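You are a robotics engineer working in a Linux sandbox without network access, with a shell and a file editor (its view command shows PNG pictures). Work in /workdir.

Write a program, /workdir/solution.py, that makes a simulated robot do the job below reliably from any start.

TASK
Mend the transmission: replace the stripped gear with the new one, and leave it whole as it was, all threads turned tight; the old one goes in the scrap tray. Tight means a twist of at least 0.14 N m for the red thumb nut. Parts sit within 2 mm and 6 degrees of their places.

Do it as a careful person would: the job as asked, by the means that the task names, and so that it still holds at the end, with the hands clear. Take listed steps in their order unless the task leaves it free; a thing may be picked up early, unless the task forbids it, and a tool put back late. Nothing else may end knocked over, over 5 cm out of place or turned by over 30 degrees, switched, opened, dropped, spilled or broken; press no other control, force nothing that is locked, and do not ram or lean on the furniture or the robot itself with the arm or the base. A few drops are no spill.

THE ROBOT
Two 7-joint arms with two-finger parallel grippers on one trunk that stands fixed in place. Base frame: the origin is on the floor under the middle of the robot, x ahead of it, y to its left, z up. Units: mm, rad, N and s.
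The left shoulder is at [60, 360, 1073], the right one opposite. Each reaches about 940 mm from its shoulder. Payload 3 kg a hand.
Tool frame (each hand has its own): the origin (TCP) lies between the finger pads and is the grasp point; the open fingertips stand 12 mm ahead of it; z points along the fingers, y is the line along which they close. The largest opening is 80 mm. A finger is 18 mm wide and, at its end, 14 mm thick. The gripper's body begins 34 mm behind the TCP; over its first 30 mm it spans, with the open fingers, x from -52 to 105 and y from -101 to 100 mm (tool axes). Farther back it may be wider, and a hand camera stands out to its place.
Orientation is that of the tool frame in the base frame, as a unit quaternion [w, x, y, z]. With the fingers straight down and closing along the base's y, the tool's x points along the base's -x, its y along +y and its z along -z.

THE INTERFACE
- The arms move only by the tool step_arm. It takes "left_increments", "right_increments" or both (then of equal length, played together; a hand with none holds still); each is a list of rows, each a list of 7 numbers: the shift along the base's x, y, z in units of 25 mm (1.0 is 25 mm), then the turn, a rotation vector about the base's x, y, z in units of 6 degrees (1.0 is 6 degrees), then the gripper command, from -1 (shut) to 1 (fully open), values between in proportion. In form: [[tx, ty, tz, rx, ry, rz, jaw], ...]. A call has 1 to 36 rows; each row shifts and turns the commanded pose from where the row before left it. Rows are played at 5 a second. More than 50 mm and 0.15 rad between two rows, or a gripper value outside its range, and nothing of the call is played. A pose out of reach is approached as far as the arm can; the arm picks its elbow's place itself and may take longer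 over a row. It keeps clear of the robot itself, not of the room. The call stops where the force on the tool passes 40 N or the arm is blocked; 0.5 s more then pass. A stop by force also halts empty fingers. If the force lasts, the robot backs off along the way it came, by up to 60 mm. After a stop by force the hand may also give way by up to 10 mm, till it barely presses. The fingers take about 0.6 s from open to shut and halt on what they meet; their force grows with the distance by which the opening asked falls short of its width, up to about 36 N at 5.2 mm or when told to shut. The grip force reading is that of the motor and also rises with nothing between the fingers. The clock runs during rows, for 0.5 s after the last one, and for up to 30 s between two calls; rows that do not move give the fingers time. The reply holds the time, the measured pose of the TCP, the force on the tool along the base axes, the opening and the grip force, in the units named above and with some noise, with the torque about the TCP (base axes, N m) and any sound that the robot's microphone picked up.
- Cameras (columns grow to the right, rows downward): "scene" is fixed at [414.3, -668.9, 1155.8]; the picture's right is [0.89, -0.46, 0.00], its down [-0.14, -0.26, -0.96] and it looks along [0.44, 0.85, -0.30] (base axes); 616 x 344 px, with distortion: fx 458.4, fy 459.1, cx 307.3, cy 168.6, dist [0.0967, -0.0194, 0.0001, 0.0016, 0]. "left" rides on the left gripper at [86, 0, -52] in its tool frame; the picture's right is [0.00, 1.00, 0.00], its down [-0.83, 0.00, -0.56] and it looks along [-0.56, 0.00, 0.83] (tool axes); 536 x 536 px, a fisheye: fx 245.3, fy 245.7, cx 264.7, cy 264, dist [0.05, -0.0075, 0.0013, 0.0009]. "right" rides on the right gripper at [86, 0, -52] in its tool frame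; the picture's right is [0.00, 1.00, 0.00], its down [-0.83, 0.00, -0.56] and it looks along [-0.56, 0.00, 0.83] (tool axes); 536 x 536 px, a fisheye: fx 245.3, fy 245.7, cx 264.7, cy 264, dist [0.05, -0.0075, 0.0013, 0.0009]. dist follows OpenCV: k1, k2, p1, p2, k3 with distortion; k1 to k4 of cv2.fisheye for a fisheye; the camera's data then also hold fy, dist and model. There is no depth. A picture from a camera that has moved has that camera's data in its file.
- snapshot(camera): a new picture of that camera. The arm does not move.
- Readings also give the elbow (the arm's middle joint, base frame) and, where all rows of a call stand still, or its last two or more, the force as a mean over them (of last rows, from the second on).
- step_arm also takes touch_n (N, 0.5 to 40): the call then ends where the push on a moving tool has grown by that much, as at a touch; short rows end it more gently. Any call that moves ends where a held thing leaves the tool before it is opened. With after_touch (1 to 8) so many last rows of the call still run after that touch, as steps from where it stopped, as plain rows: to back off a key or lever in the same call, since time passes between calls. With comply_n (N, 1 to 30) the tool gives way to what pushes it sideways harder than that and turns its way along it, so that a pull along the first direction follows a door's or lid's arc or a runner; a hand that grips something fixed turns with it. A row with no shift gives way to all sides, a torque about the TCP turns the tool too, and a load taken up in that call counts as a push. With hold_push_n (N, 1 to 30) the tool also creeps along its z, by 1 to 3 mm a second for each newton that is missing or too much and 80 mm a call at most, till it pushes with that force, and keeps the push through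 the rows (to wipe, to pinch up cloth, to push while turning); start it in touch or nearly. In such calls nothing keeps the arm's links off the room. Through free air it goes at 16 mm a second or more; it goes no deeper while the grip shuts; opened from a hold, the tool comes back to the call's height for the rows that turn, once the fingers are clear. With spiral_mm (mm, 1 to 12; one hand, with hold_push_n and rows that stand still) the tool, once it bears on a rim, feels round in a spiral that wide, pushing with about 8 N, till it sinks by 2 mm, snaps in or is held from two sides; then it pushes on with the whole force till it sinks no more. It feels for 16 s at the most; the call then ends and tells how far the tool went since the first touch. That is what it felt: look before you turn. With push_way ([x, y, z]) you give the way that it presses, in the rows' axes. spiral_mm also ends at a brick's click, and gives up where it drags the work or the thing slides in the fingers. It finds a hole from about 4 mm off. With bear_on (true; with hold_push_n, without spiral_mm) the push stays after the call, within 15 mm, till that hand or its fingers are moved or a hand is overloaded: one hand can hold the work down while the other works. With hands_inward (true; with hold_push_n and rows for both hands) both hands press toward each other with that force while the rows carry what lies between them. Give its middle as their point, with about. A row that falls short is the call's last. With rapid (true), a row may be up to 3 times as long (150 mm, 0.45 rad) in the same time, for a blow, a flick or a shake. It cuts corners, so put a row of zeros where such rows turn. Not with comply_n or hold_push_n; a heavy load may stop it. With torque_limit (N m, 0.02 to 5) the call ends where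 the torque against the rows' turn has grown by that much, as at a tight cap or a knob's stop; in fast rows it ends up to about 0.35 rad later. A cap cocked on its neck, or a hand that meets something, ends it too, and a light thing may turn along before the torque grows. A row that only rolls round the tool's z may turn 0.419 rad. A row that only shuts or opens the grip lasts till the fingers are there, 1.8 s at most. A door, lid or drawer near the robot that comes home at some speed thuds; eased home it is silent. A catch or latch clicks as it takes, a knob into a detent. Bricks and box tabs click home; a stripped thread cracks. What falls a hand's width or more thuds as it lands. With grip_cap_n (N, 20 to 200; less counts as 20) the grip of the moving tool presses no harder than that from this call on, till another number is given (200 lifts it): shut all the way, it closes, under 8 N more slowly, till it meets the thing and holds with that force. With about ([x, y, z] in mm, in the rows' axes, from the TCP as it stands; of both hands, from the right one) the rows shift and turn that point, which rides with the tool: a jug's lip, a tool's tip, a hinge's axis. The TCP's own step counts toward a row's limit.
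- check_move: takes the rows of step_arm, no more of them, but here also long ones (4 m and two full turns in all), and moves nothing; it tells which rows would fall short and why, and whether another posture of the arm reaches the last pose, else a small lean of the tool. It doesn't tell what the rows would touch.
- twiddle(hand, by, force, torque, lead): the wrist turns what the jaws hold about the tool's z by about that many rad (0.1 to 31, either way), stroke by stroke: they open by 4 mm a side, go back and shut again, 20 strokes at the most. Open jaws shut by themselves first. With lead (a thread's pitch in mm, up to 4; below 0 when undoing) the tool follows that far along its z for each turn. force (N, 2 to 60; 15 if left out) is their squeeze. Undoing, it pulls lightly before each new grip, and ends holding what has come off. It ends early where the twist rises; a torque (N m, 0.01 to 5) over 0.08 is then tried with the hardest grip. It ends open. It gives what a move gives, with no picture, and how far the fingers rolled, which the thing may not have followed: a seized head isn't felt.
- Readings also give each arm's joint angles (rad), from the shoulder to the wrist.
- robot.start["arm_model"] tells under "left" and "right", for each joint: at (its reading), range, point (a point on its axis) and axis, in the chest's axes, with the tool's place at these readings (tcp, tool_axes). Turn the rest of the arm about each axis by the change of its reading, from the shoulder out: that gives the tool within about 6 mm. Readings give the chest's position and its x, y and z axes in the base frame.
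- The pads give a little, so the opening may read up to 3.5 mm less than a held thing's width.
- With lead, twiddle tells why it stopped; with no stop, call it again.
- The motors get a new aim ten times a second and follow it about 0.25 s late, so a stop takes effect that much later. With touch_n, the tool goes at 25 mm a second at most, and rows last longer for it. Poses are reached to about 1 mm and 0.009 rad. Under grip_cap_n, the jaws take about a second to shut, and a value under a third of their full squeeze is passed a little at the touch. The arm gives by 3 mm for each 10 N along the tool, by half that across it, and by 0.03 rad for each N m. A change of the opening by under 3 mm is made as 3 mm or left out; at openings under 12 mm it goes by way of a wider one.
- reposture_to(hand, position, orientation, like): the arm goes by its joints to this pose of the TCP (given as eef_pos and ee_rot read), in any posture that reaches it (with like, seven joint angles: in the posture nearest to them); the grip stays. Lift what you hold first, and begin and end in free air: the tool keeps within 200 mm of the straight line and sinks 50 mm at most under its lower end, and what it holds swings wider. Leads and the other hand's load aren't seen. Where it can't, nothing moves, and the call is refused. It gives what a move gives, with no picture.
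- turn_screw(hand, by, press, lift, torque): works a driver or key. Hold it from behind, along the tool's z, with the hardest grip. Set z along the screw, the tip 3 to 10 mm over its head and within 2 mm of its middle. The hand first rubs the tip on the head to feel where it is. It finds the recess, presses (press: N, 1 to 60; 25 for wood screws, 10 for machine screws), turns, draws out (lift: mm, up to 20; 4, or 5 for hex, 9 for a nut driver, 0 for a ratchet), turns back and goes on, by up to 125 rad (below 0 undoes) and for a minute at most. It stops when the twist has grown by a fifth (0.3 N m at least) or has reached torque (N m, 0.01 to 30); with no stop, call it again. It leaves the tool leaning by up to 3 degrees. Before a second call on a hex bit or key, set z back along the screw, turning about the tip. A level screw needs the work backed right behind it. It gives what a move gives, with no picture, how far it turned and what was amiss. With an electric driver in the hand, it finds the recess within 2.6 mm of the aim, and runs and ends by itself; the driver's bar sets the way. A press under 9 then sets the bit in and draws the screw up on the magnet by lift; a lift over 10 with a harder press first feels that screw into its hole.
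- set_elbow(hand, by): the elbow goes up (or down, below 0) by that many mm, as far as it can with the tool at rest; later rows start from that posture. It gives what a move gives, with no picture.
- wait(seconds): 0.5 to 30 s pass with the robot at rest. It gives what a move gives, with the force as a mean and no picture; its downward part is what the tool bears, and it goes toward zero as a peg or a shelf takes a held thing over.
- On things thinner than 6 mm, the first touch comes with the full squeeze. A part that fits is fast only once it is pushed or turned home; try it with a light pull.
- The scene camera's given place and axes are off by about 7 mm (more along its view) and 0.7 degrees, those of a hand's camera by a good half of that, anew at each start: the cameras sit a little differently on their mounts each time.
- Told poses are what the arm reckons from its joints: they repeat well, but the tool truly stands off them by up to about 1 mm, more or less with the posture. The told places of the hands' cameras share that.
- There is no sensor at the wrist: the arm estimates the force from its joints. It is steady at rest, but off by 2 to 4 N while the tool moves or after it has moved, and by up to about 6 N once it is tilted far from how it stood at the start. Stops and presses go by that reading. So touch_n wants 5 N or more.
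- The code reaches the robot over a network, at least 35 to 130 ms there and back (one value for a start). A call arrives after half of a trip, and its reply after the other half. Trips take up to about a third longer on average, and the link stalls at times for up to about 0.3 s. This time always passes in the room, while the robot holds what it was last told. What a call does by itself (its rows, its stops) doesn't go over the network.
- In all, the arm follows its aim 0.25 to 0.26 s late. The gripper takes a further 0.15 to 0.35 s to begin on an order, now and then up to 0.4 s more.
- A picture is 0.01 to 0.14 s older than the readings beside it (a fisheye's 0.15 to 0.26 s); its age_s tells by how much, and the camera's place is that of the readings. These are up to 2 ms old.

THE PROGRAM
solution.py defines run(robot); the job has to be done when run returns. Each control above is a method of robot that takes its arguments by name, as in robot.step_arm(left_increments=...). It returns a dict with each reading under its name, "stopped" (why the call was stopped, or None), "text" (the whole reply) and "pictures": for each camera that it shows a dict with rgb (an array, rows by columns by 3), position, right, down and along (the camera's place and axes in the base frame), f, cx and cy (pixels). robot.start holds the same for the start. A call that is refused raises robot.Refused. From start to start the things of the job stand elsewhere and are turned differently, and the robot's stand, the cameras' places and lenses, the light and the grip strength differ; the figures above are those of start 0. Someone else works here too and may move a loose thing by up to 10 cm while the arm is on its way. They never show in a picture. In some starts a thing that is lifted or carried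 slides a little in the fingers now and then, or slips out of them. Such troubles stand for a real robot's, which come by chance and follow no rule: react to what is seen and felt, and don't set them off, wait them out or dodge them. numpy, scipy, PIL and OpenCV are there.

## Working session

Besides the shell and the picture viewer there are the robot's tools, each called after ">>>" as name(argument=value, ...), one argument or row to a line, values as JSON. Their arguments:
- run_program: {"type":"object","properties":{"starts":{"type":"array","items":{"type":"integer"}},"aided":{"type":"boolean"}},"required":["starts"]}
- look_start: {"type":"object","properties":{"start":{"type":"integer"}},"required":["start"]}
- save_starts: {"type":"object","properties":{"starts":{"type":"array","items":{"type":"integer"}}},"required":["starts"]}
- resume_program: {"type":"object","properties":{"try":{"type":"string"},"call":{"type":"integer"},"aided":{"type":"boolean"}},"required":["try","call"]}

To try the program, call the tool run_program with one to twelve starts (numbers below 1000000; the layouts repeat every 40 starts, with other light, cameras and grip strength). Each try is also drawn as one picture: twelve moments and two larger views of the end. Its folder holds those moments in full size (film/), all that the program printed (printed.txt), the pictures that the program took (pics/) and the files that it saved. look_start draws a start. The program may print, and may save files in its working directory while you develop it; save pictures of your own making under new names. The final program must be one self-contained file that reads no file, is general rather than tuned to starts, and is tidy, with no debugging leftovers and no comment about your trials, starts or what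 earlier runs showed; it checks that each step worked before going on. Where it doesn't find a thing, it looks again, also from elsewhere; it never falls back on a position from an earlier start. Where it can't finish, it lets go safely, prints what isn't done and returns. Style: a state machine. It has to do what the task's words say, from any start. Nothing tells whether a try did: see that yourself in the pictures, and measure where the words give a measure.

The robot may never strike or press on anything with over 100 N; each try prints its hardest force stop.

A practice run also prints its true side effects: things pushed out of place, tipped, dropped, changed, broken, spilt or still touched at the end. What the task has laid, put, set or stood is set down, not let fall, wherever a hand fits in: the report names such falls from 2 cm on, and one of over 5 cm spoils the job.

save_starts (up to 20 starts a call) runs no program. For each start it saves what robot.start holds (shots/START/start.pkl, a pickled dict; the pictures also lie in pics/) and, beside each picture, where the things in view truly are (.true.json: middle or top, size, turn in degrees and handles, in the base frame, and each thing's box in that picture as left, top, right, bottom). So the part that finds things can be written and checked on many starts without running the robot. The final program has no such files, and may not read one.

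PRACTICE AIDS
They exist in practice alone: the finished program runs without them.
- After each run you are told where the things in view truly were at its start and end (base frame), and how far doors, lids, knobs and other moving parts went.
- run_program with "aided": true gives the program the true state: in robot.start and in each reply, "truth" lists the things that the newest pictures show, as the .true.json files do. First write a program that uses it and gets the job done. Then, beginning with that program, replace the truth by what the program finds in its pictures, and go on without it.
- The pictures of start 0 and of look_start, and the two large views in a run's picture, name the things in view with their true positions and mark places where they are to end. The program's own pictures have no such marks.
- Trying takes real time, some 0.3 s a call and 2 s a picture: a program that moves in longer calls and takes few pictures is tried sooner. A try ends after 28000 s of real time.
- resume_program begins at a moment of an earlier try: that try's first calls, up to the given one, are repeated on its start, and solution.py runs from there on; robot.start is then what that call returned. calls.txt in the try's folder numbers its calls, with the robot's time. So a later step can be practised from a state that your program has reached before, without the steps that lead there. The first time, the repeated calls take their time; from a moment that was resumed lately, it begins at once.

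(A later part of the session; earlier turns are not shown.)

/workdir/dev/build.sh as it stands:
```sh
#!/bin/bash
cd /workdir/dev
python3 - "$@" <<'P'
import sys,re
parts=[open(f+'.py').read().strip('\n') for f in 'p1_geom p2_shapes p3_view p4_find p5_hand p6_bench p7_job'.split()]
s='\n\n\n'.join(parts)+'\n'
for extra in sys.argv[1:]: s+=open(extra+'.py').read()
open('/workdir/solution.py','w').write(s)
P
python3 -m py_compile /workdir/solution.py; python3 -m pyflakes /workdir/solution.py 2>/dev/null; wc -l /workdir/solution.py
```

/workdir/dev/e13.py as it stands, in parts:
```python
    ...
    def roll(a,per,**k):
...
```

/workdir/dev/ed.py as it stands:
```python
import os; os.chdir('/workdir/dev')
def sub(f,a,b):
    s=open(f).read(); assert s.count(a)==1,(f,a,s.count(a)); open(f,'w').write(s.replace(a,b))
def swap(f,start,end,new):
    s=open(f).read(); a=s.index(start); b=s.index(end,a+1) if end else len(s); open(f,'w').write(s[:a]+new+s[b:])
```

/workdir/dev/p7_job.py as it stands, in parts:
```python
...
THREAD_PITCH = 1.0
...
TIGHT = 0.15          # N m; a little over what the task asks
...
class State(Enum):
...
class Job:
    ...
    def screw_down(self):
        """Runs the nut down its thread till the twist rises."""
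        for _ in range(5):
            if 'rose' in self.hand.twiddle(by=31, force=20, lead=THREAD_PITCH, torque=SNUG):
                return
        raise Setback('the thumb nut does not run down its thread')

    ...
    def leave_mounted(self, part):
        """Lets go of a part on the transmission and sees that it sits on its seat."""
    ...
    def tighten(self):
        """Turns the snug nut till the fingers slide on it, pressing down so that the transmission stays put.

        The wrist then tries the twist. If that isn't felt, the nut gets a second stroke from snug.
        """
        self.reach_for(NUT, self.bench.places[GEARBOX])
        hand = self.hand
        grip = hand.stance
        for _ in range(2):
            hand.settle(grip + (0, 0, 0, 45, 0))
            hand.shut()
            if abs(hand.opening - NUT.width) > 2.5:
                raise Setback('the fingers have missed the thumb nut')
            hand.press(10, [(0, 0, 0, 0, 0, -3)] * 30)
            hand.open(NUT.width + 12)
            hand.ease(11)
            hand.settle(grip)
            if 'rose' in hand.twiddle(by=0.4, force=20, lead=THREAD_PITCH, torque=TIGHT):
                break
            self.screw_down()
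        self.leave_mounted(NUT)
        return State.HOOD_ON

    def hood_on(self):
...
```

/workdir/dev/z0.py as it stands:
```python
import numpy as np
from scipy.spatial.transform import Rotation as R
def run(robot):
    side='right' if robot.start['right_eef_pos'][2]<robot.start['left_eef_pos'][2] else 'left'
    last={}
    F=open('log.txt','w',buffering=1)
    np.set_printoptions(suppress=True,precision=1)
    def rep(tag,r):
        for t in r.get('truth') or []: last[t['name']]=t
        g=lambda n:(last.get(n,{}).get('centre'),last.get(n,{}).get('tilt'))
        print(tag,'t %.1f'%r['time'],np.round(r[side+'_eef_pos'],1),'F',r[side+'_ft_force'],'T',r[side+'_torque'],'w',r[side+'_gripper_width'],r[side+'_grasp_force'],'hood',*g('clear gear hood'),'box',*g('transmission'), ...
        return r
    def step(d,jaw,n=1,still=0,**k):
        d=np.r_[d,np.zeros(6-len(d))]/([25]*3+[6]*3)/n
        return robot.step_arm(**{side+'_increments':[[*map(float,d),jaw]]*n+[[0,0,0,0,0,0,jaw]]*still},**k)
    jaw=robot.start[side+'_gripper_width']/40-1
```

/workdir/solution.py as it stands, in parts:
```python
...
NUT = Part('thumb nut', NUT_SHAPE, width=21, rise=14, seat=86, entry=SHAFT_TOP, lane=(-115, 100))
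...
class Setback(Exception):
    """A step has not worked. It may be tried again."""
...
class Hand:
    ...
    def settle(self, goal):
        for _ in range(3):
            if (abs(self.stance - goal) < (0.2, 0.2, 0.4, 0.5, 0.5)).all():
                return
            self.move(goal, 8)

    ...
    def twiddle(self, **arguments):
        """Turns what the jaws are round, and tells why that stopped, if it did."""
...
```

```bash
cd /workdir; for d in runs/052_*; do echo == $d; sed -n '/> tighten/,/> hood_on/p' $d/log.txt | grep "step_arm\|twiddle" | sed 's/\[[^]]*\] F \[[^]]*\]//' | tr -s ' ' | cut -c1-150;  done; for d in runs/056_*; do echo -n "$d twiddles: "; grep twiddle $d/calls.txt | awk '{printf "%s ", $2}'; echo; done; ls runs/056_start1030/film
python3 - <<'P'
import cv2,glob,numpy as np
ims=[]
for d in sorted(glob.glob('/workdir/runs/056_*')):
    f=sorted(glob.glob(d+'/film/*'))
    im=cv2.imread([x for x in f if 'end' not in x][-1] if 0 else f[-1]); print(f[-1],im.shape)
P
```

```text
== runs/052_start201
320 777 step_arm 10 Tz 0.14 None g 33.7 nut [ 0. -0. 86. -168.] None
324 794 twiddle right 0.4 20 1.0 0.15 Tz 0.04 0.035 g 0.1 nut [ 0.1 -0. 86. -168. ] the twist at the wrist rose to the torque asked for
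== runs/052_start202
340 817 step_arm 10 Tz 0.37 None g 41.8 nut [ 0. -0. 86. -135.] None
346 836 twiddle right 0.4 20 1.0 0.15 Tz 0.07 0.035 g 0.2 nut [ 0. -0. 86. -135.] the twist at the wrist rose to the torque asked for
== runs/052_start203
346 816 step_arm 10 Tz 0.3 None g 32.2 nut [ 0.1 -0. 86. -83. ] None
352 834 twiddle left 0.4 20 1.0 0.15 Tz -0.01 0.035 g 0.0 nut [ -0.9 -0. 86. -83. ] the twist at the wrist rose to the torque asked for
== runs/052_start204
== runs/052_start206
329 787 step_arm 10 Tz 0.23 None g 37.0 nut [ 0. -0. 86. -172.] None
335 806 twiddle right 0.4 20 1.0 0.15 Tz 0.1 0.017 g 0.1 nut [ 0. -0. 86. -172.] the twist at the wrist rose to the torque asked for
== runs/052_start208
303 762 step_arm 10 Tz 0.26 None g 39.0 nut [ 0. 0. 86. -147.] None
309 782 twiddle right 0.4 20 1.0 0.15 Tz -0.02 0.035 g 0.1 nut [ 0. 0. 86. -147.] the twist at the wrist rose to the torque asked for
== runs/052_start209
313 783 step_arm 10 Tz 0.06 None g 44.9 nut [ 0. -0. 86. -155.] None
319 796 twiddle right 0.4 20 1.0 0.15 Tz -0.06 0.401 g 0.0 nut [ 0. -0. 86. -155.] None
322 812 twiddle right 31 20 1.0 0.1 Tz -0.05 0.384 g 0.1 nut [ 0. -0. 86. -155.] the twist at the wrist rose to the torque asked for
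329 825 step_arm 10 Tz 0.0 None g 45.0 nut [ 0.1 -0. 86. -158. ] None
335 838 twiddle right 0.4 20 1.0 0.15 Tz 0.03 0.401 g 0.0 nut [ 0.1 -0. 86. -158. ] None
338 855 twiddle right 31 20 1.0 0.1 Tz -0.04 0.524 g 0.0 nut [ 0.1 -0. 86. -158. ] the twist at the wrist rose to the torque asked for
== runs/052_start211
337 794 step_arm 10 Tz 0.13 None g 39.0 nut [ 0. 0. 86. -148.] None
342 813 twiddle right 0.4 20 1.0 0.15 Tz -0.1 0.227 g 0.1 nut [ 0. 0. 86. -148.] the twist at the wrist rose to the torque asked for
== runs/052_start212
401 904 step_arm 10 Tz 0.28 None g 41.0 nut [ 0. 0. 86. -159.] None
407 916 twiddle right 0.4 20 1.0 0.15 Tz 0.02 0.401 g 0.1 nut [ 0. -0. 86. -159.] None
410 930 twiddle right 31 20 1.0 0.1 Tz 0.14 0.0 g 0.0 nut [ 0. -0. 86. -159.] the twist at the wrist rose to the torque asked for
417 943 step_arm 10 Tz 0.21 None g 40.9 nut [ 0. -0. 86. -163.] None
423 962 twiddle right 0.4 20 1.0 0.15 Tz -0.02 0.035 g 0.1 nut [ 0. -0. 86. -164.] the twist at the wrist rose to the torque asked for
== runs/052_start214
366 868 step_arm 10 Tz 0.3 None g 35.9 nut [ 0. 0. 86. -166.] None
372 887 twiddle right 0.4 20 1.0 0.15 Tz 0.15 0.035 g 0.0 nut [ 0. 0. 86. -166.] the twist at the wrist rose to the torque asked for
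== runs/052_start215
307 760 step_arm 10 Tz 0.34 None g 40.9 nut [ 0. -0. 86. -97.] None
313 773 twiddle right 0.4 20 1.0 0.15 Tz -0.03 0.401 g 0.1 nut [ 0. -0. 86. -98.] None
316 788 twiddle right 31 20 1.0 0.1 Tz 0.13 0.0 g 0.0 nut [ 0. -0. 86. -98.] the twist at the wrist rose to the torque asked for
323 801 step_arm 10 Tz 0.35 None g 41.0 nut [ 0.1 -0. 86. -104. ] None
329 819 twiddle right 0.4 20 1.0 0.15 Tz -0.02 0.017 g 0.0 nut [ 0.1 -0. 86. -104. ] the twist at the wrist rose to the torque asked for
== runs/052_start216
295 745 step_arm 10 Tz 0.3 None g 43.7 nut [ 0.1 -0. 86. -159. ] None
301 758 twiddle right 0.4 20 1.0 0.15 Tz 0.11 0.401 g 0.1 nut [ 0.1 -0. 86. -159. ] None
304 773 twiddle right 31 20 1.0 0.1 Tz 0.01 0.017 g 0.0 nut [ 0.1 -0. 86. -159. ] the twist at the wrist rose to the torque asked for
311 786 step_arm 10 Tz 0.16 None g 43.8 nut [ 0.1 -0. 86. -162. ] None
317 799 twiddle right 0.4 20 1.0 0.15 Tz 0.05 0.401 g 0.1 nut [ 0.1 -0. 86. -162. ] None
320 813 twiddle right 31 20 1.0 0.1 Tz -0.1 0.0 g 0.0 nut [ 0.1 -0. 86. -162. ] the twist at the wrist rose to the torque asked for
runs/056_start1004 twiddles: 187.2 263.2 295.0 686.7 753.6 784.9 834.4 
runs/056_start1017 twiddles: 181.9 256.3 287.2 674.5 739.6 769.0 818.6 
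runs/056_start1018 twiddles: 182.7 257.3 289.3 635.2 701.7 732.6 777.4 793.4 820.6 834.6 
runs/056_start1021 twiddles: 179.0 253.2 284.5 627.7 693.0 722.9 773.4 
runs/056_start1023 twiddles: 180.7 255.0 286.1 681.9 749.2 781.0 830.2 
runs/056_start1025 twiddles: 206.6 280.8 312.5 688.0 755.4 785.4 834.6 
runs/056_start1026 twiddles: 183.6 258.8 289.9 664.9 733.2 764.2 813.8 
runs/056_start1030 twiddles: 177.7 252.5 283.5 659.0 724.5 755.0 805.2 
runs/056_start1033 twiddles: 179.5 255.2 286.9 664.6 732.4 763.2 814.8 
runs/056_start1034 twiddles: 174.9 248.9 280.0 618.0 684.8 715.6 766.9 
runs/056_start1038 twiddles: 183.0 257.1 288.3 684.5 752.6 783.9 834.5 
runs/056_start1039 twiddles: 181.6 256.9 287.9 631.3 696.8 726.3 770.9 785.0 811.2 825.3 
00_0s.png
01_27s.png
02_55s.png
03_76s.png
04_94s.png
05_178s.png
06_299s.png
07_375s.png
08_440s.png
09_542s.png
10_725s.png
11_871s.png
/workdir/runs/056_start1004/film/11_902s.png (400, 640, 3)
/workdir/runs/056_start1017/film/11_881s.png (400, 640, 3)
/workdir/runs/056_start1018/film/11_905s.png (400, 640, 3)
/workdir/runs/056_start1021/film/11_841s.png (400, 640, 3)
/workdir/runs/056_start1023/film/11_898s.png (400, 640, 3)
/workdir/runs/056_start1025/film/11_922s.png (400, 640, 3)
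/workdir/runs/056_start1026/film/11_881s.png (400, 640, 3)
/workdir/runs/056_start1030/film/11_871s.png (400, 640, 3)
/workdir/runs/056_start1033/film/11_882s.png (400, 640, 3)
/workdir/runs/056_start1034/film/11_835s.png (400, 640, 3)
/workdir/runs/056_start1038/film/11_901s.png (400, 640, 3)
/workdir/runs/056_start1039/film/11_887s.png (400, 640, 3)
```

```bash
cd /workdir; cp solution.py dev/final_056.py; grep -n -B9 -A1 "777.4 s" runs/056_start1018/calls.txt; grep -n -B9 -A1 "770.9 s" runs/056_start1039/calls.txt; for s in 209 216 202; do sed -n '/> nut_on/,/> hood_on/p' runs/052_start$s/log.txt | grep "step_arm 10\|twiddle" | sed 's/.*nut \[/[/' | cut -c1-40 | tr '\n' ' '; echo; done
```

```text
294-294 754.5 s step_arm
295-295 755.3 s step_arm
296-296 756.1 s step_arm
297-297 757.8 s step_arm
298-298 764.4 s step_arm
299-299 766.4 s step_arm
300-300 767.7 s step_arm
301-301 769.7 s step_arm
302-302 770.6 s step_arm
303:303 777.4 s twiddle
304-304 778.2 s step_arm
308-308 749.3 s step_arm
309-309 750.1 s step_arm
310-310 751.5 s step_arm
311-311 758.0 s step_arm
312-312 759.6 s step_arm
313-313 760.8 s step_arm
314-314 762.8 s step_arm
315-315 763.5 s step_arm
316-316 764.3 s step_arm
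317:317 770.9 s twiddle
318-318 771.7 s step_arm
[ 0. -0. 89. 16.] None [  0.  -0.  86. 106.] None [  0.  -0.  86. -93.] the twist at the w [   0.   -0.   86. -155.] None [   0.   -0.   86. -155.] None [   0.   -0.   86. -155.] the twist at t [   0.1   -0.    86.  -158. ] None [   0.1   -0.    86.  -158. ] None [   0.1   -0.    86.  -158. ] the twist  
[ 0.1 -0.  89.   7. ] None [  0.1  -0.   86.  107. ] None [  0.1  -0.   86.  -94. ] the twist at t [   0.1   -0.    86.  -159. ] None [   0.1   -0.    86.  -159. ] None [   0.1   -0.    86.  -159. ] the twist  [   0.1   -0.    86.  -162. ] None [   0.1   -0.    86.  -162. ] None [   0.1   -0.    86.  -162. ] the twist  
[ 0.  0. 89. 28.] None [  0.   0.  86. 118.] None [  0.  -0.  86. -78.] the twist at the w [   0.   -0.   86. -135.] None [   0.   -0.   86. -135.] the twist at t 
```

```bash
cd /workdir; cat dev/z0.py > solution.py; cat >> solution.py <<'P'
    def state(tag,r):
        for t in r.get('truth') or []: last[t['name']]=t
        print(tag,r.get('fingers rolled'),(r.get('stopped') or '-')[-40:],'Tz',r[side+'_torque'][2],'nut',last.get('red thumb nut',{}).get('yaw'),'box',last.get('transmission',{}).get('yaw'),last.get('transmission',{}).get('centre'),file=F)
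    def yaw(r): 
        q=r[side+'_ee_rot']; return (R.from_quat(np.roll(q,-1))*R.from_quat([0,1,0,0]).inv()).as_euler('ZYX',degrees=True)[0]
    p0=np.array(robot.start[side+'_eef_pos']); y0=yaw(robot.start)
    state('start',robot.snapshot(camera=side))
    for force in (20,28,36,20,28,36,28,36,45,45):
        r=robot.twiddle(hand=side,by=0.4,force=force,lead=1.0,torque=0.15)
        a=step([0],33/40-1)
        a=step(np.r_[p0-a[side+'_eef_pos'],0,0,y0-yaw(a)],33/40-1,n=5)
        s=robot.snapshot(camera=side)
        state('force %d'%force,{**r,'truth':s['truth']})
P
```

```text
(no output)
```

>>> resume_program(
  try="056_start1018",
  call=302,
  aided=true,
)

```text
start 1018: the program crashed; ended at 771 s after 1 calls; force stops 0; side effects: none; picture: runs/057_start1018/film.png
truly, at the start (base frame, mm): new gear middle [750.0, -230.0, 759.0], turned -90.0 degrees; pressure plate middle [735.0, -50.0, 828.0], turned -90.0 degrees; red thumb nut middle [735.0, -50.0, 841.0], turned -90.0 degrees; clear gear hood middle [735.0, -60.0, 828.0], turned -90.0 degrees; stripped gear middle [735.0, -50.0, 818.0], turned -90.0 degrees; spur scrap top [750.0, 145.0, 752.0], turned -90.0 degrees; transmission middle [735.0, -48.0, 797.0], turned -90.0 degrees; repair board middle [740.0, -50.0, 753.0], turned -90.0 degrees; scrap tray middle [750.0, 145.0, 760.0], turned -90.0 degrees
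truly, at the end (base frame, mm): new gear middle [736.0, -50.0, 818.0], turned -152.0 degrees; pressure plate middle [736.0, -50.0, 828.0], turned -93.0 degrees; red thumb nut middle [736.0, -50.0, 841.0], turned 114.0 degrees; clear gear hood middle [636.0, -274.0, 774.0], turned -90.0 degrees; stripped gear middle [749.0, 146.0, 756.0], turned -47.0 degrees; spur scrap top [750.0, 145.0, 752.0], turned -90.0 degrees; transmission middle [736.0, -48.0, 797.0], turned -90.0 degrees; repair board middle [740.0, -50.0, 753.0], turned -90.0 degrees; scrap tray middle [750.0, 145.0, 760.0], turned -90.0 degrees; transmission leaflet middle [1060.0, -136.0, 873.0], turned -103.0 degrees
Traceback (most recent call last):
  File "solution.py", line 23, in run
    state('start',robot.snapshot(camera=side))
    ~~~~~^^^^^^^^^^^^^^^^^^^^^^^^^^^^^^^^^^^^^
  File "solution.py", line 19, in state
    print(tag,r.get('fingers rolled'),(r.get('stopped') or '-')[-40:],'Tz',r[side+'_torque'][2],'nut',last.get('red thumb nut',{}).get('yaw'),'box',last.get('transmission',{}).get('yaw'),last.get('transmission',{}).get('centre'),file=F)
                                                                           ~^^^^^^^^^^^^^^^^
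KeyError: 'right_torque'
```

>>> resume_program(
  try="056_start1039",
  call=316,
  aided=true,
)

```text
start 1039: the program crashed; ended at 764 s after 1 calls; force stops 0; side effects: none; picture: runs/058_start1039/film.png
truly, at the start (base frame, mm): new gear middle [750.0, -230.0, 759.0], turned -90.0 degrees; pressure plate middle [735.0, -50.0, 828.0], turned -90.0 degrees; red thumb nut middle [735.0, -50.0, 841.0], turned -90.0 degrees; clear gear hood middle [735.0, -60.0, 828.0], turned -90.0 degrees; stripped gear middle [735.0, -50.0, 818.0], turned -90.0 degrees; spur scrap top [750.0, 145.0, 752.0], turned -90.0 degrees; scrap tray middle [750.0, 145.0, 760.0], turned -90.0 degrees; transmission middle [735.0, -48.0, 797.0], turned -90.0 degrees; repair board middle [740.0, -50.0, 753.0], turned -90.0 degrees
truly, at the end (base frame, mm): new gear middle [734.0, -49.0, 818.0], turned -149.0 degrees; pressure plate middle [734.0, -49.0, 828.0], turned -94.0 degrees; red thumb nut middle [734.0, -49.0, 841.0], turned 114.0 degrees; clear gear hood middle [637.0, -274.0, 774.0], turned -90.0 degrees; stripped gear middle [750.0, 144.0, 756.0], turned 15.0 degrees; spur scrap top [750.0, 145.0, 752.0], turned -90.0 degrees; transmission middle [734.0, -47.0, 797.0], turned -91.0 degrees; repair board middle [740.0, -50.0, 753.0], turned -90.0 degrees; scrap tray middle [750.0, 145.0, 760.0], turned -90.0 degrees; transmission leaflet middle [1056.0, -101.0, 873.0], turned -103.0 degrees
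Traceback (most recent call last):
  File "solution.py", line 23, in run
    state('start',robot.snapshot(camera=side))
    ~~~~~^^^^^^^^^^^^^^^^^^^^^^^^^^^^^^^^^^^^^
  File "solution.py", line 19, in state
    print(tag,r.get('fingers rolled'),(r.get('stopped') or '-')[-40:],'Tz',r[side+'_torque'][2],'nut',last.get('red thumb nut',{}).get('yaw'),'box',last.get('transmission',{}).get('yaw'),last.get('transmission',{}).get('centre'),file=F)
                                                                           ~^^^^^^^^^^^^^^^^
KeyError: 'right_torque'
```

```bash
cd /workdir; cp solution.py dev/z_check.py; cp dev/final_056.py solution.py; cat runs/057*/log.txt runs/058*/log.txt
```

```text
(no output)
```

```bash
cd /workdir; sed "s/r\[side+'_torque'\]\[2\],'nut'/r.get(side+'_torque',[0,0,0])[2],'nut'/" dev/z_check.py > solution.py; cp solution.py dev/z_check.py
```

```text
(no output)
```

>>> resume_program(
  try="056_start1018",
  call=302,
  aided=true,
)

```text
start 1018: the program ran to its end; ended at 906 s after 41 calls; force stops 0; side effects: none; picture: runs/059_start1018/film.png
truly, at the start (base frame, mm): new gear middle [750.0, -230.0, 759.0], turned -90.0 degrees; pressure plate middle [735.0, -50.0, 828.0], turned -90.0 degrees; red thumb nut middle [735.0, -50.0, 841.0], turned -90.0 degrees; clear gear hood middle [735.0, -60.0, 828.0], turned -90.0 degrees; stripped gear middle [735.0, -50.0, 818.0], turned -90.0 degrees; spur scrap top [750.0, 145.0, 752.0], turned -90.0 degrees; transmission middle [735.0, -48.0, 797.0], turned -90.0 degrees; repair board middle [740.0, -50.0, 753.0], turned -90.0 degrees; scrap tray middle [750.0, 145.0, 760.0], turned -90.0 degrees
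truly, at the end (base frame, mm): new gear middle [734.0, -50.0, 818.0], turned -162.0 degrees; pressure plate middle [734.0, -50.0, 828.0], turned -103.0 degrees; red thumb nut middle [734.0, -50.0, 841.0], turned 103.0 degrees; clear gear hood middle [636.0, -274.0, 774.0], turned -90.0 degrees; stripped gear middle [749.0, 146.0, 756.0], turned -47.0 degrees; spur scrap top [750.0, 145.0, 752.0], turned -90.0 degrees; transmission middle [734.0, -48.0, 797.0], turned -100.0 degrees; repair board middle [740.0, -50.0, 753.0], turned -90.0 degrees; scrap tray middle [750.0, 145.0, 760.0], turned -90.0 degrees; transmission leaflet middle [1060.0, -136.0, 873.0], turned -103.0 degrees
```

>>> resume_program(
  try="056_start1039",
  call=316,
  aided=true,
)

```text
start 1039: the program ran to its end; ended at 911 s after 41 calls; force stops 0; side effects: none; picture: runs/060_start1039/film.png
truly, at the start (base frame, mm): new gear middle [750.0, -230.0, 759.0], turned -90.0 degrees; pressure plate middle [735.0, -50.0, 828.0], turned -90.0 degrees; red thumb nut middle [735.0, -50.0, 841.0], turned -90.0 degrees; clear gear hood middle [735.0, -60.0, 828.0], turned -90.0 degrees; stripped gear middle [735.0, -50.0, 818.0], turned -90.0 degrees; spur scrap top [750.0, 145.0, 752.0], turned -90.0 degrees; scrap tray middle [750.0, 145.0, 760.0], turned -90.0 degrees; transmission middle [735.0, -48.0, 797.0], turned -90.0 degrees; repair board middle [740.0, -50.0, 753.0], turned -90.0 degrees
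truly, at the end (base frame, mm): new gear middle [733.0, -50.0, 818.0], turned -157.0 degrees; pressure plate middle [733.0, -51.0, 828.0], turned -102.0 degrees; red thumb nut middle [733.0, -50.0, 841.0], turned 105.0 degrees; clear gear hood middle [637.0, -274.0, 774.0], turned -90.0 degrees; stripped gear middle [750.0, 144.0, 756.0], turned 15.0 degrees; spur scrap top [750.0, 145.0, 752.0], turned -90.0 degrees; transmission middle [734.0, -49.0, 797.0], turned -99.0 degrees; repair board middle [740.0, -50.0, 753.0], turned -90.0 degrees; scrap tray middle [750.0, 145.0, 760.0], turned -90.0 degrees; transmission leaflet middle [1056.0, -101.0, 873.0], turned -103.0 degrees
```

```bash
cd /workdir; cp dev/final_056.py solution.py; cat runs/059*/log.txt runs/060*/log.txt
```

```text
start None - Tz 0 nut 114.0 box -90.0 [736.0, -48.0, 797.0]
force 20 0.401 - Tz -0.11 nut 113.0 box -91.0 [736.0, -48.0, 797.0]
force 28 0.017 t the wrist rose to the torque asked for Tz 0.07 nut 113.0 box -91.0 [736.0, -48.0, 797.0]
force 36 0.0 t the wrist rose to the torque asked for Tz 0.05 nut 108.0 box -95.0 [735.0, -48.0, 797.0]
force 20 0.401 - Tz 0.02 nut 108.0 box -95.0 [735.0, -48.0, 797.0]
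force 28 0.017 t the wrist rose to the torque asked for Tz -0.04 nut 107.0 box -95.0 [735.0, -48.0, 797.0]
force 36 0.0 t the wrist rose to the torque asked for Tz 0.03 nut 105.0 box -98.0 [735.0, -48.0, 797.0]
force 28 0.017 t the wrist rose to the torque asked for Tz 0.06 nut 104.0 box -99.0 [735.0, -48.0, 797.0]
force 36 0.0 t the wrist rose to the torque asked for Tz 0.06 nut 103.0 box -99.0 [735.0, -48.0, 797.0]
force 45 0.017 t the wrist rose to the torque asked for Tz 0.06 nut 103.0 box -100.0 [735.0, -48.0, 797.0]
force 45 0.017 t the wrist rose to the torque asked for Tz -0.04 nut 103.0 box -100.0 [734.0, -48.0, 797.0]
start None - Tz 0 nut 114.0 box -91.0 [734.0, -47.0, 797.0]
force 20 0.227 t the wrist rose to the torque asked for Tz 0.02 nut 114.0 box -91.0 [734.0, -47.0, 797.0]
force 28 0.0 t the wrist rose to the torque asked for Tz -0.11 nut 113.0 box -91.0 [734.0, -48.0, 797.0]
force 36 0.0 t the wrist rose to the torque asked for Tz -0.05 nut 113.0 box -91.0 [734.0, -48.0, 797.0]
force 20 0.035 t the wrist rose to the torque asked for Tz -0.14 nut 113.0 box -91.0 [734.0, -48.0, 797.0]
force 28 0.035 t the wrist rose to the torque asked for Tz 0.0 nut 113.0 box -91.0 [734.0, -48.0, 797.0]
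force 36 0.0 t the wrist rose to the torque asked for Tz 0.0 nut 113.0 box -91.0 [734.0, -48.0, 797.0]
force 28 0.017 t the wrist rose to the torque asked for Tz 0.04 nut 113.0 box -91.0 [734.0, -48.0, 797.0]
force 36 0.0 t the wrist rose to the torque asked for Tz -0.08 nut 113.0 box -91.0 [734.0, -48.0, 797.0]
force 45 0.017 t the wrist rose to the torque asked for Tz -0.01 nut 106.0 box -98.0 [734.0, -48.0, 797.0]
force 45 0.0 t the wrist rose to the torque asked for Tz -0.04 nut 105.0 box -99.0 [734.0, -49.0, 797.0]
```

```bash
cd /workdir; python3 - <<'P'
import sys; sys.path.insert(0,'dev')
from ed import *
sub('p7_job.py',"""        for _ in range(2):
            hand.settle(grip + (0, 0, 0, 45, 0))""","""        for squeeze in (28, 36):
            hand.settle(grip + (0, 0, 0, 45, 0))""")
sub('p7_job.py',"""            if 'rose' in hand.twiddle(by=0.4, force=20, lead=THREAD_PITCH, torque=TIGHT):
                break
            self.screw_down()
        self.leave_mounted(NUT)
        return State.HOOD_ON
""","""            if 'rose' in hand.twiddle(by=0.4, force=squeeze, lead=THREAD_PITCH, torque=TIGHT):
                self.leave_mounted(NUT)
                return State.HOOD_ON
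            self.screw_down()
        raise Setback('the thumb nut does not come tight')
""")
P
dev/build.sh; diff dev/final_056.py solution.py; cp solution.py dev/final_061.py
```

```text
1353 /workdir/solution.py
1272c1272
<         for _ in range(2):
---
>         for squeeze in (28, 36):
1281,1282c1281,1283
<             if 'rose' in hand.twiddle(by=0.4, force=20, lead=THREAD_PITCH, torque=TIGHT):
<                 break
---
>             if 'rose' in hand.twiddle(by=0.4, force=squeeze, lead=THREAD_PITCH, torque=TIGHT):
>                 self.leave_mounted(NUT)
>                 return State.HOOD_ON
1284,1285c1285
<         self.leave_mounted(NUT)
<         return State.HOOD_ON
---
>         raise Setback('the thumb nut does not come tight')
```

>>> run_program(
  starts=[1042,1043,1047,1049,1053,1056,1062,1068,1069,1071,1072,1075],
)

```text
start 1042: the program ran to its end; ended at 898 s after 388 calls; force stops 0; side effects: none; picture: runs/061_start1042/film.png
truly, at the start (base frame, mm): new gear middle [750.0, -230.0, 759.0], turned -90.0 degrees; pressure plate middle [735.0, -50.0, 828.0], turned -90.0 degrees; red thumb nut middle [735.0, -50.0, 841.0], turned -90.0 degrees; clear gear hood middle [735.0, -60.0, 828.0], turned -90.0 degrees; stripped gear middle [735.0, -50.0, 818.0], turned -90.0 degrees; spur scrap top [750.0, 145.0, 752.0], turned -90.0 degrees; scrap tray middle [750.0, 145.0, 760.0], turned -90.0 degrees; transmission middle [735.0, -48.0, 797.0], turned -90.0 degrees
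truly, at the end (base frame, mm): new gear middle [735.0, -49.0, 818.0], turned -155.0 degrees; pressure plate middle [735.0, -49.0, 828.0], turned -97.0 degrees; red thumb nut middle [735.0, -49.0, 841.0], turned 104.0 degrees; clear gear hood middle [734.0, -58.0, 828.0], turned -94.0 degrees; stripped gear middle [751.0, 145.0, 756.0], turned -45.0 degrees; spur scrap top [750.0, 145.0, 752.0], turned -90.0 degrees
While fitting the hood: the hood sits badly in the fingers.
The transmission is mended, and the stripped gear is in the scrap tray.

start 1043: the program ran to its end; ended at 913 s after 391 calls; force stops 0; side effects: none; picture: runs/061_start1043/film.png
truly, at the start (base frame, mm): new gear middle [800.0, -130.0, 759.0], turned -90.0 degrees; pressure plate middle [785.0, 50.0, 828.0], turned -90.0 degrees; red thumb nut middle [785.0, 50.0, 841.0], turned -90.0 degrees; clear gear hood middle [785.0, 40.0, 828.0], turned -90.0 degrees; stripped gear middle [785.0, 50.0, 818.0], turned -90.0 degrees; spur scrap top [800.0, 245.0, 752.0], turned -90.0 degrees; scrap tray middle [800.0, 245.0, 760.0], turned -90.0 degrees; transmission middle [785.0, 52.0, 797.0], turned -90.0 degrees
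truly, at the end (base frame, mm): new gear middle [786.0, 48.0, 818.0], turned 148.0 degrees; pressure plate middle [786.0, 47.0, 828.0], turned -93.0 degrees; red thumb nut middle [786.0, 48.0, 841.0], turned 173.0 degrees; clear gear hood middle [786.0, 38.0, 828.0], turned -90.0 degrees; stripped gear middle [807.0, 244.0, 756.0], turned -15.0 degrees; spur scrap top [800.0, 245.0, 752.0], turned -90.0 degrees
The transmission is mended, and the stripped gear is in the scrap tray.

start 1047: the program ran to its end; ended at 1001 s after 418 calls; force stops 0; side effects: none; picture: runs/061_start1047/film.png
truly, at the start (base frame, mm): new gear middle [750.0, -330.0, 759.0], turned -90.0 degrees; pressure plate middle [735.0, -150.0, 828.0], turned -90.0 degrees; red thumb nut middle [735.0, -150.0, 841.0], turned -90.0 degrees; clear gear hood middle [735.0, -160.0, 828.0], turned -90.0 degrees; stripped gear middle [735.0, -150.0, 818.0], turned -90.0 degrees; spur scrap top [750.0, 45.0, 752.0], turned -90.0 degrees; scrap tray middle [750.0, 45.0, 760.0], turned -90.0 degrees; transmission middle [735.0, -148.0, 797.0], turned -90.0 degrees; repair board middle [740.0, -150.0, 753.0], turned -90.0 degrees
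truly, at the end (base frame, mm): new gear middle [733.0, -150.0, 818.0], turned -163.0 degrees; pressure plate middle [733.0, -149.0, 828.0], turned -116.0 degrees; red thumb nut middle [733.0, -150.0, 841.0], turned 103.0 degrees; clear gear hood middle [732.0, -159.0, 828.0], turned -98.0 degrees; stripped gear middle [750.0, 45.0, 756.0], turned -45.0 degrees; spur scrap top [750.0, 45.0, 752.0], turned -90.0 degrees; transmission middle [734.0, -148.0, 797.0], turned -98.0 degrees
The transmission is mended, and the stripped gear is in the scrap tray.

start 1049: the program ran to its end; ended at 923 s after 390 calls; force stops 0; side effects: none; picture: runs/061_start1049/film.png
truly, at the start (base frame, mm): new gear middle [750.0, -230.0, 759.0], turned -90.0 degrees; pressure plate middle [735.0, -50.0, 828.0], turned -90.0 degrees; red thumb nut middle [735.0, -50.0, 841.0], turned -90.0 degrees; clear gear hood middle [735.0, -60.0, 828.0], turned -90.0 degrees; stripped gear middle [735.0, -50.0, 818.0], turned -90.0 degrees; spur scrap top [750.0, 145.0, 752.0], turned -90.0 degrees; scrap tray middle [750.0, 145.0, 760.0], turned -90.0 degrees; transmission middle [735.0, -48.0, 797.0], turned -90.0 degrees; repair board middle [740.0, -50.0, 753.0], turned -90.0 degrees
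truly, at the end (base frame, mm): new gear middle [734.0, -49.0, 818.0], turned -157.0 degrees; pressure plate middle [734.0, -49.0, 828.0], turned -99.0 degrees; red thumb nut middle [734.0, -49.0, 841.0], turned 103.0 degrees; clear gear hood middle [733.0, -58.0, 828.0], turned -96.0 degrees; stripped gear middle [749.0, 144.0, 756.0], turned -44.0 degrees; spur scrap top [750.0, 145.0, 752.0], turned -90.0 degrees
The transmission is mended, and the stripped gear is in the scrap tray.

start 1053: the program ran to its end; ended at 898 s after 371 calls; force stops 0; side effects: none; picture: runs/061_start1053/film.png
truly, at the start (base frame, mm): new gear middle [800.0, -330.0, 759.0], turned -90.0 degrees; pressure plate middle [785.0, -150.0, 828.0], turned -90.0 degrees; red thumb nut middle [785.0, -150.0, 841.0], turned -90.0 degrees; clear gear hood middle [785.0, -160.0, 828.0], turned -90.0 degrees; stripped gear middle [785.0, -150.0, 818.0], turned -90.0 degrees; spur scrap top [800.0, 45.0, 752.0], turned -90.0 degrees; scrap tray middle [800.0, 45.0, 760.0], turned -90.0 degrees; transmission middle [785.0, -148.0, 797.0], turned -90.0 degrees
truly, at the end (base frame, mm): new gear middle [784.0, -148.0, 818.0], turned 29.0 degrees; pressure plate middle [783.0, -149.0, 828.0], turned -92.0 degrees; red thumb nut middle [783.0, -149.0, 841.0], turned 75.0 degrees; clear gear hood middle [783.0, -158.0, 828.0], turned -90.0 degrees; stripped gear middle [792.0, 45.0, 756.0], turned -44.0 degrees; spur scrap top [800.0, 45.0, 752.0], turned -90.0 degrees
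The transmission is mended, and the stripped gear is in the scrap tray.

start 1056: the program ran to its end; ended at 851 s after 373 calls; force stops 0; side effects: none; picture: runs/061_start1056/film.png
truly, at the start (base frame, mm): new gear middle [750.0, -230.0, 759.0], turned -90.0 degrees; pressure plate middle [735.0, -50.0, 828.0], turned -90.0 degrees; red thumb nut middle [735.0, -50.0, 841.0], turned -90.0 degrees; clear gear hood middle [735.0, -60.0, 828.0], turned -90.0 degrees; stripped gear middle [735.0, -50.0, 818.0], turned -90.0 degrees; spur scrap top [750.0, 145.0, 752.0], turned -90.0 degrees; scrap tray middle [750.0, 145.0, 760.0], turned -90.0 degrees; transmission middle [735.0, -48.0, 797.0], turned -90.0 degrees
truly, at the end (base frame, mm): new gear middle [735.0, -51.0, 818.0], turned -151.0 degrees; pressure plate middle [735.0, -51.0, 828.0], turned -72.0 degrees; red thumb nut middle [735.0, -51.0, 841.0], turned 114.0 degrees; clear gear hood middle [735.0, -60.0, 828.0], turned -91.0 degrees; stripped gear middle [750.0, 145.0, 756.0], turned -45.0 degrees; spur scrap top [750.0, 145.0, 752.0], turned -90.0 degrees
While taking off the pressure plate: the pressure plate has slipped out of the fingers.
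The transmission is mended, and the stripped gear is in the scrap tray.

start 1062: the program ran to its end; ended at 830 s after 359 calls; force stops 0; side effects: none; picture: runs/061_start1062/film.png
truly, at the start (base frame, mm): new gear middle [750.0, -230.0, 759.0], turned -90.0 degrees; pressure plate middle [735.0, -50.0, 828.0], turned -90.0 degrees; red thumb nut middle [735.0, -50.0, 841.0], turned -90.0 degrees; clear gear hood middle [735.0, -60.0, 828.0], turned -90.0 degrees; stripped gear middle [735.0, -50.0, 818.0], turned -90.0 degrees; spur scrap top [750.0, 145.0, 752.0], turned -90.0 degrees; scrap tray middle [750.0, 145.0, 760.0], turned -90.0 degrees; transmission middle [735.0, -48.0, 797.0], turned -90.0 degrees; repair board middle [740.0, -50.0, 753.0], turned -90.0 degrees
truly, at the end (base frame, mm): new gear middle [734.0, -49.0, 818.0], turned -152.0 degrees; pressure plate middle [734.0, -49.0, 828.0], turned -94.0 degrees; red thumb nut middle [735.0, -49.0, 841.0], turned 125.0 degrees; clear gear hood middle [734.0, -58.0, 828.0], turned -91.0 degrees; stripped gear middle [751.0, 146.0, 756.0], turned -45.0 degrees; spur scrap top [750.0, 145.0, 752.0], turned -90.0 degrees
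The transmission is mended, and the stripped gear is in the scrap tray.

start 1068: the program ran to its end; ended at 930 s after 390 calls; force stops 0; side effects: none; picture: runs/061_start1068/film.png
truly, at the start (base frame, mm): new gear middle [750.0, -230.0, 759.0], turned -90.0 degrees; pressure plate middle [735.0, -50.0, 828.0], turned -90.0 degrees; red thumb nut middle [735.0, -50.0, 841.0], turned -90.0 degrees; clear gear hood middle [735.0, -60.0, 828.0], turned -90.0 degrees; stripped gear middle [735.0, -50.0, 818.0], turned -90.0 degrees; spur scrap top [750.0, 145.0, 752.0], turned -90.0 degrees; scrap tray middle [750.0, 145.0, 760.0], turned -90.0 degrees; transmission middle [735.0, -48.0, 797.0], turned -90.0 degrees; repair board middle [740.0, -50.0, 753.0], turned -90.0 degrees
truly, at the end (base frame, mm): new gear middle [734.0, -48.0, 818.0], turned -155.0 degrees; pressure plate middle [733.0, -48.0, 828.0], turned -99.0 degrees; red thumb nut middle [734.0, -48.0, 841.0], turned 100.0 degrees; clear gear hood middle [733.0, -57.0, 828.0], turned -92.0 degrees; stripped gear middle [750.0, 148.0, 756.0], turned -47.0 degrees; spur scrap top [750.0, 145.0, 752.0], turned -90.0 degrees
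The transmission is mended, and the stripped gear is in the scrap tray.

start 1069: the program ran to its end; ended at 862 s after 363 calls; force stops 0; side effects: none; picture: runs/061_start1069/film.png
truly, at the start (base frame, mm): new gear middle [750.0, -230.0, 759.0], turned -90.0 degrees; pressure plate middle [735.0, -50.0, 828.0], turned -90.0 degrees; red thumb nut middle [735.0, -50.0, 841.0], turned -90.0 degrees; clear gear hood middle [735.0, -60.0, 828.0], turned -90.0 degrees; stripped gear middle [735.0, -50.0, 818.0], turned -90.0 degrees; spur scrap top [750.0, 145.0, 752.0], turned -90.0 degrees; scrap tray middle [750.0, 145.0, 760.0], turned -90.0 degrees
truly, at the end (base frame, mm): new gear middle [733.0, -44.0, 818.0], turned -152.0 degrees; pressure plate middle [733.0, -45.0, 828.0], turned -92.0 degrees; red thumb nut middle [733.0, -45.0, 841.0], turned 123.0 degrees; clear gear hood middle [733.0, -54.0, 828.0], turned -90.0 degrees; stripped gear middle [751.0, 145.0, 756.0], turned -45.0 degrees; spur scrap top [750.0, 145.0, 752.0], turned -90.0 degrees
The transmission is mended, and the stripped gear is in the scrap tray.

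start 1071: the program ran to its end; ended at 829 s after 356 calls; force stops 0; side effects: none; picture: runs/061_start1071/film.png
truly, at the start (base frame, mm): new gear middle [750.0, -130.0, 759.0], turned -90.0 degrees; pressure plate middle [735.0, 50.0, 828.0], turned -90.0 degrees; red thumb nut middle [735.0, 50.0, 841.0], turned -90.0 degrees; clear gear hood middle [735.0, 40.0, 828.0], turned -90.0 degrees; stripped gear middle [735.0, 50.0, 818.0], turned -90.0 degrees; spur scrap top [750.0, 245.0, 752.0], turned -90.0 degrees; scrap tray middle [750.0, 245.0, 760.0], turned -90.0 degrees; transmission middle [735.0, 52.0, 797.0], turned -90.0 degrees; repair board middle [740.0, 50.0, 753.0], turned -90.0 degrees
truly, at the end (base frame, mm): new gear middle [733.0, 51.0, 818.0], turned -152.0 degrees; pressure plate middle [733.0, 51.0, 828.0], turned -94.0 degrees; red thumb nut middle [733.0, 51.0, 841.0], turned -170.0 degrees; clear gear hood middle [733.0, 41.0, 828.0], turned -90.0 degrees; stripped gear middle [750.0, 244.0, 756.0], turned 60.0 degrees; spur scrap top [750.0, 245.0, 752.0], turned -90.0 degrees
The transmission is mended, and the stripped gear is in the scrap tray.

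start 1072: the program ran to its end; ended at 844 s after 346 calls; force stops 0; side effects: none; picture: runs/061_start1072/film.png
truly, at the start (base frame, mm): new gear middle [750.0, -230.0, 759.0], turned -90.0 degrees; pressure plate middle [735.0, -50.0, 828.0], turned -90.0 degrees; red thumb nut middle [735.0, -50.0, 841.0], turned -90.0 degrees; clear gear hood middle [735.0, -60.0, 828.0], turned -90.0 degrees; stripped gear middle [735.0, -50.0, 818.0], turned -90.0 degrees; spur scrap top [750.0, 145.0, 752.0], turned -90.0 degrees; scrap tray middle [750.0, 145.0, 760.0], turned -90.0 degrees; transmission middle [735.0, -48.0, 797.0], turned -90.0 degrees
truly, at the end (base frame, mm): new gear middle [735.0, -48.0, 818.0], turned -154.0 degrees; pressure plate middle [735.0, -48.0, 828.0], turned -78.0 degrees; red thumb nut middle [735.0, -48.0, 841.0], turned 104.0 degrees; clear gear hood middle [735.0, -58.0, 828.0], turned -92.0 degrees; stripped gear middle [750.0, 146.0, 756.0], turned -45.0 degrees; spur scrap top [750.0, 145.0, 752.0], turned -90.0 degrees
The transmission is mended, and the stripped gear is in the scrap tray.

start 1075: the program ran to its end; ended at 873 s after 363 calls; force stops 0; side effects: none; picture: runs/061_start1075/film.png
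truly, at the start (base frame, mm): new gear middle [750.0, -230.0, 759.0], turned -90.0 degrees; pressure plate middle [735.0, -50.0, 828.0], turned -90.0 degrees; red thumb nut middle [735.0, -50.0, 841.0], turned -90.0 degrees; clear gear hood middle [735.0, -60.0, 828.0], turned -90.0 degrees; stripped gear middle [735.0, -50.0, 818.0], turned -90.0 degrees; spur scrap top [750.0, 145.0, 752.0], turned -90.0 degrees; scrap tray middle [750.0, 145.0, 760.0], turned -90.0 degrees; transmission middle [735.0, -48.0, 797.0], turned -90.0 degrees; repair board middle [740.0, -50.0, 753.0], turned -90.0 degrees
truly, at the end (base frame, mm): new gear middle [733.0, -48.0, 818.0], turned -154.0 degrees; pressure plate middle [732.0, -48.0, 828.0], turned -95.0 degrees; red thumb nut middle [733.0, -48.0, 841.0], turned 34.0 degrees; clear gear hood middle [732.0, -57.0, 828.0], turned -93.0 degrees; stripped gear middle [749.0, 145.0, 756.0], turned -45.0 degrees; spur scrap top [750.0, 145.0, 752.0], turned -90.0 degrees
The transmission is mended, and the stripped gear is in the scrap tray.
```

```bash
cd /workdir; for d in runs/061_*; do echo -n "$d twiddles: "; grep twiddle $d/calls.txt | awk '{printf "%s:%s ", $1,$2}'; echo; done
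python3 - <<'P'
import cv2,glob,numpy as np
ims=[]
for d in sorted(glob.glob('/workdir/runs/061_*')):
    im=cv2.imread(sorted(glob.glob(d+'/film/*'))[-1])[110:400,130:520]
    im=np.clip(255*(im/255.)**.75,0,255).astype(np.uint8)
    cv2.putText(im,d[-4:],(5,20),0,.7,(0,255,255),2); ims.append(im)
cv2.imwrite('/workdir/m.png',np.vstack([np.hstack(ims[i:i+4]) for i in (0,4,8)]))
P
ls runs/061_start1042/pics | tail -30 | tr '\n' ' '
```

```text
runs/061_start1042 twiddles: 69:179.2 72:253.5 75:284.6 259:612.4 262:679.1 265:710.1 295:753.2 298:767.3 311:798.4 
runs/061_start1043 twiddles: 71:179.5 74:258.3 77:294.4 304:685.7 307:758.7 310:793.6 339:844.8 
runs/061_start1047 twiddles: 71:188.6 74:262.9 77:294.5 314:722.6 317:791.5 320:834.2 351:881.9 354:896.9 365:928.7 
runs/061_start1049 twiddles: 72:183.1 75:258.1 78:289.5 274:639.6 277:706.7 280:737.1 311:782.5 314:796.8 327:829.2 
runs/061_start1053 twiddles: 73:188.7 76:263.2 79:294.4 283:676.2 286:744.6 289:776.1 320:830.2 
runs/061_start1056 twiddles: 71:181.7 74:256.8 77:288.6 284:641.0 287:706.9 290:736.8 321:785.6 
runs/061_start1062 twiddles: 73:182.2 76:256.9 79:288.0 271:619.5 274:684.6 277:715.0 306:763.5 
runs/061_start1068 twiddles: 67:181.9 70:257.6 73:289.5 286:662.5 289:728.2 292:759.0 322:811.4 325:825.7 338:858.2 
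runs/061_start1069 twiddles: 72:185.7 75:260.3 78:291.7 274:643.4 277:710.7 280:741.7 311:794.2 
runs/061_start1071 twiddles: 73:179.9 76:246.5 79:296.8 267:614.6 270:680.5 273:711.2 304:759.4 
runs/061_start1072 twiddles: 70:184.3 73:260.1 76:292.2 265:632.9 268:700.5 271:731.2 299:780.3 
runs/061_start1075 twiddles: 74:186.8 77:263.1 80:294.6 274:643.2 277:709.3 280:748.0 311:801.6 
305_right.json 305_right.png 309_right.json 309_right.png 312_right.json 312_right.png 353_right.json 353_right.png 357_right.json 357_right.png 360_right.json 360_right.png 373_right.json 373_right.png 377_right.json 377_right.png 384_right.json 384_right.png 387_right.json 387_right.png 397_right.json 397_right.png 404_right.json 404_right.png 417_right.json 417_right.png 421_right.json 421_right.png 423_right.json 423_right.png 
```

View /workdir/m.png

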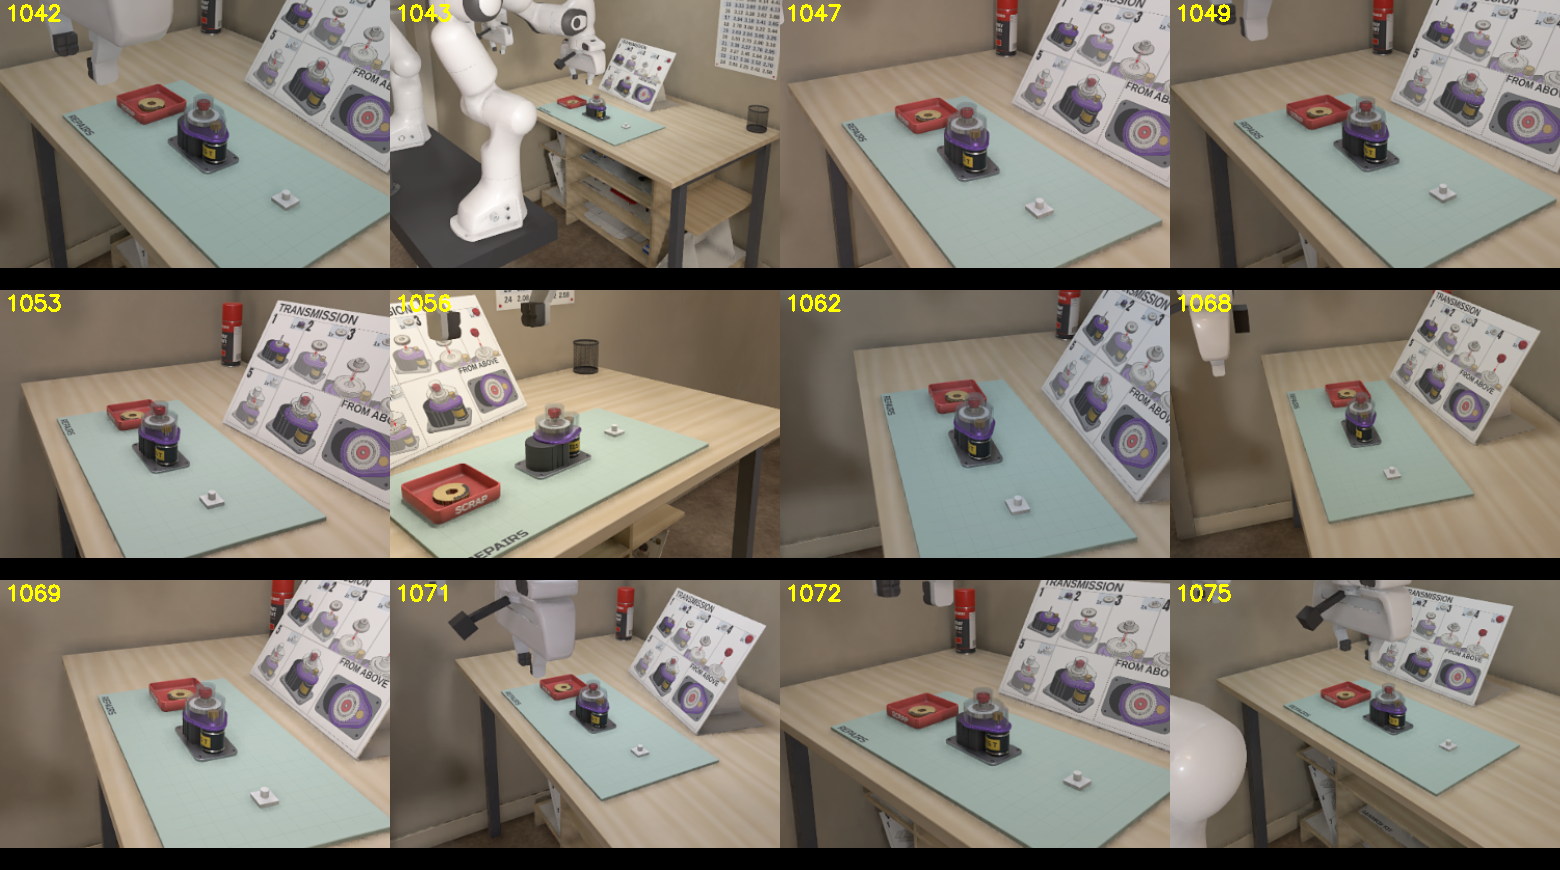

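```bash
cd /workdir; ls runs/061_start1042/pics/*.png | wc -l; grep -n snapshot runs/061_start1042/calls.txt | tail -14 | tr '\n' ' '; python3 - <<'P'
import cv2,numpy as np
ims=[]
for n in (377,384,387,397,404,417):
    im=cv2.imread('/workdir/runs/061_start1042/pics/%d_right.png'%n)[120:420,130:400]
    im=cv2.resize(np.clip(255*(im/255.)**.7,0,255).astype(np.uint8),None,fx=1.7,fy=1.7,interpolation=cv2.INTER_CUBIC)
    cv2.putText(im,str(n),(5,20),0,.7,(0,255,255),2); ims.append(im)
cv2.imwrite('/workdir/m.png',np.vstack([np.hstack(ims[:3]),np.hstack(ims[3:])]))
P
```

```text
60
275:275 720.4 s snapshot 278:278 723.3 s snapshot 317:317 803.9 s snapshot 321:321 809.4 s snapshot 324:324 815.2 s snapshot 337:337 831.3 s snapshot 341:341 837.9 s snapshot 347:347 843.5 s snapshot 350:350 848.5 s snapshot 360:360 862.8 s snapshot 367:367 869.7 s snapshot 379:379 886.1 s snapshot 383:383 890.4 s snapshot 385:385 891.9 s snapshot 
```

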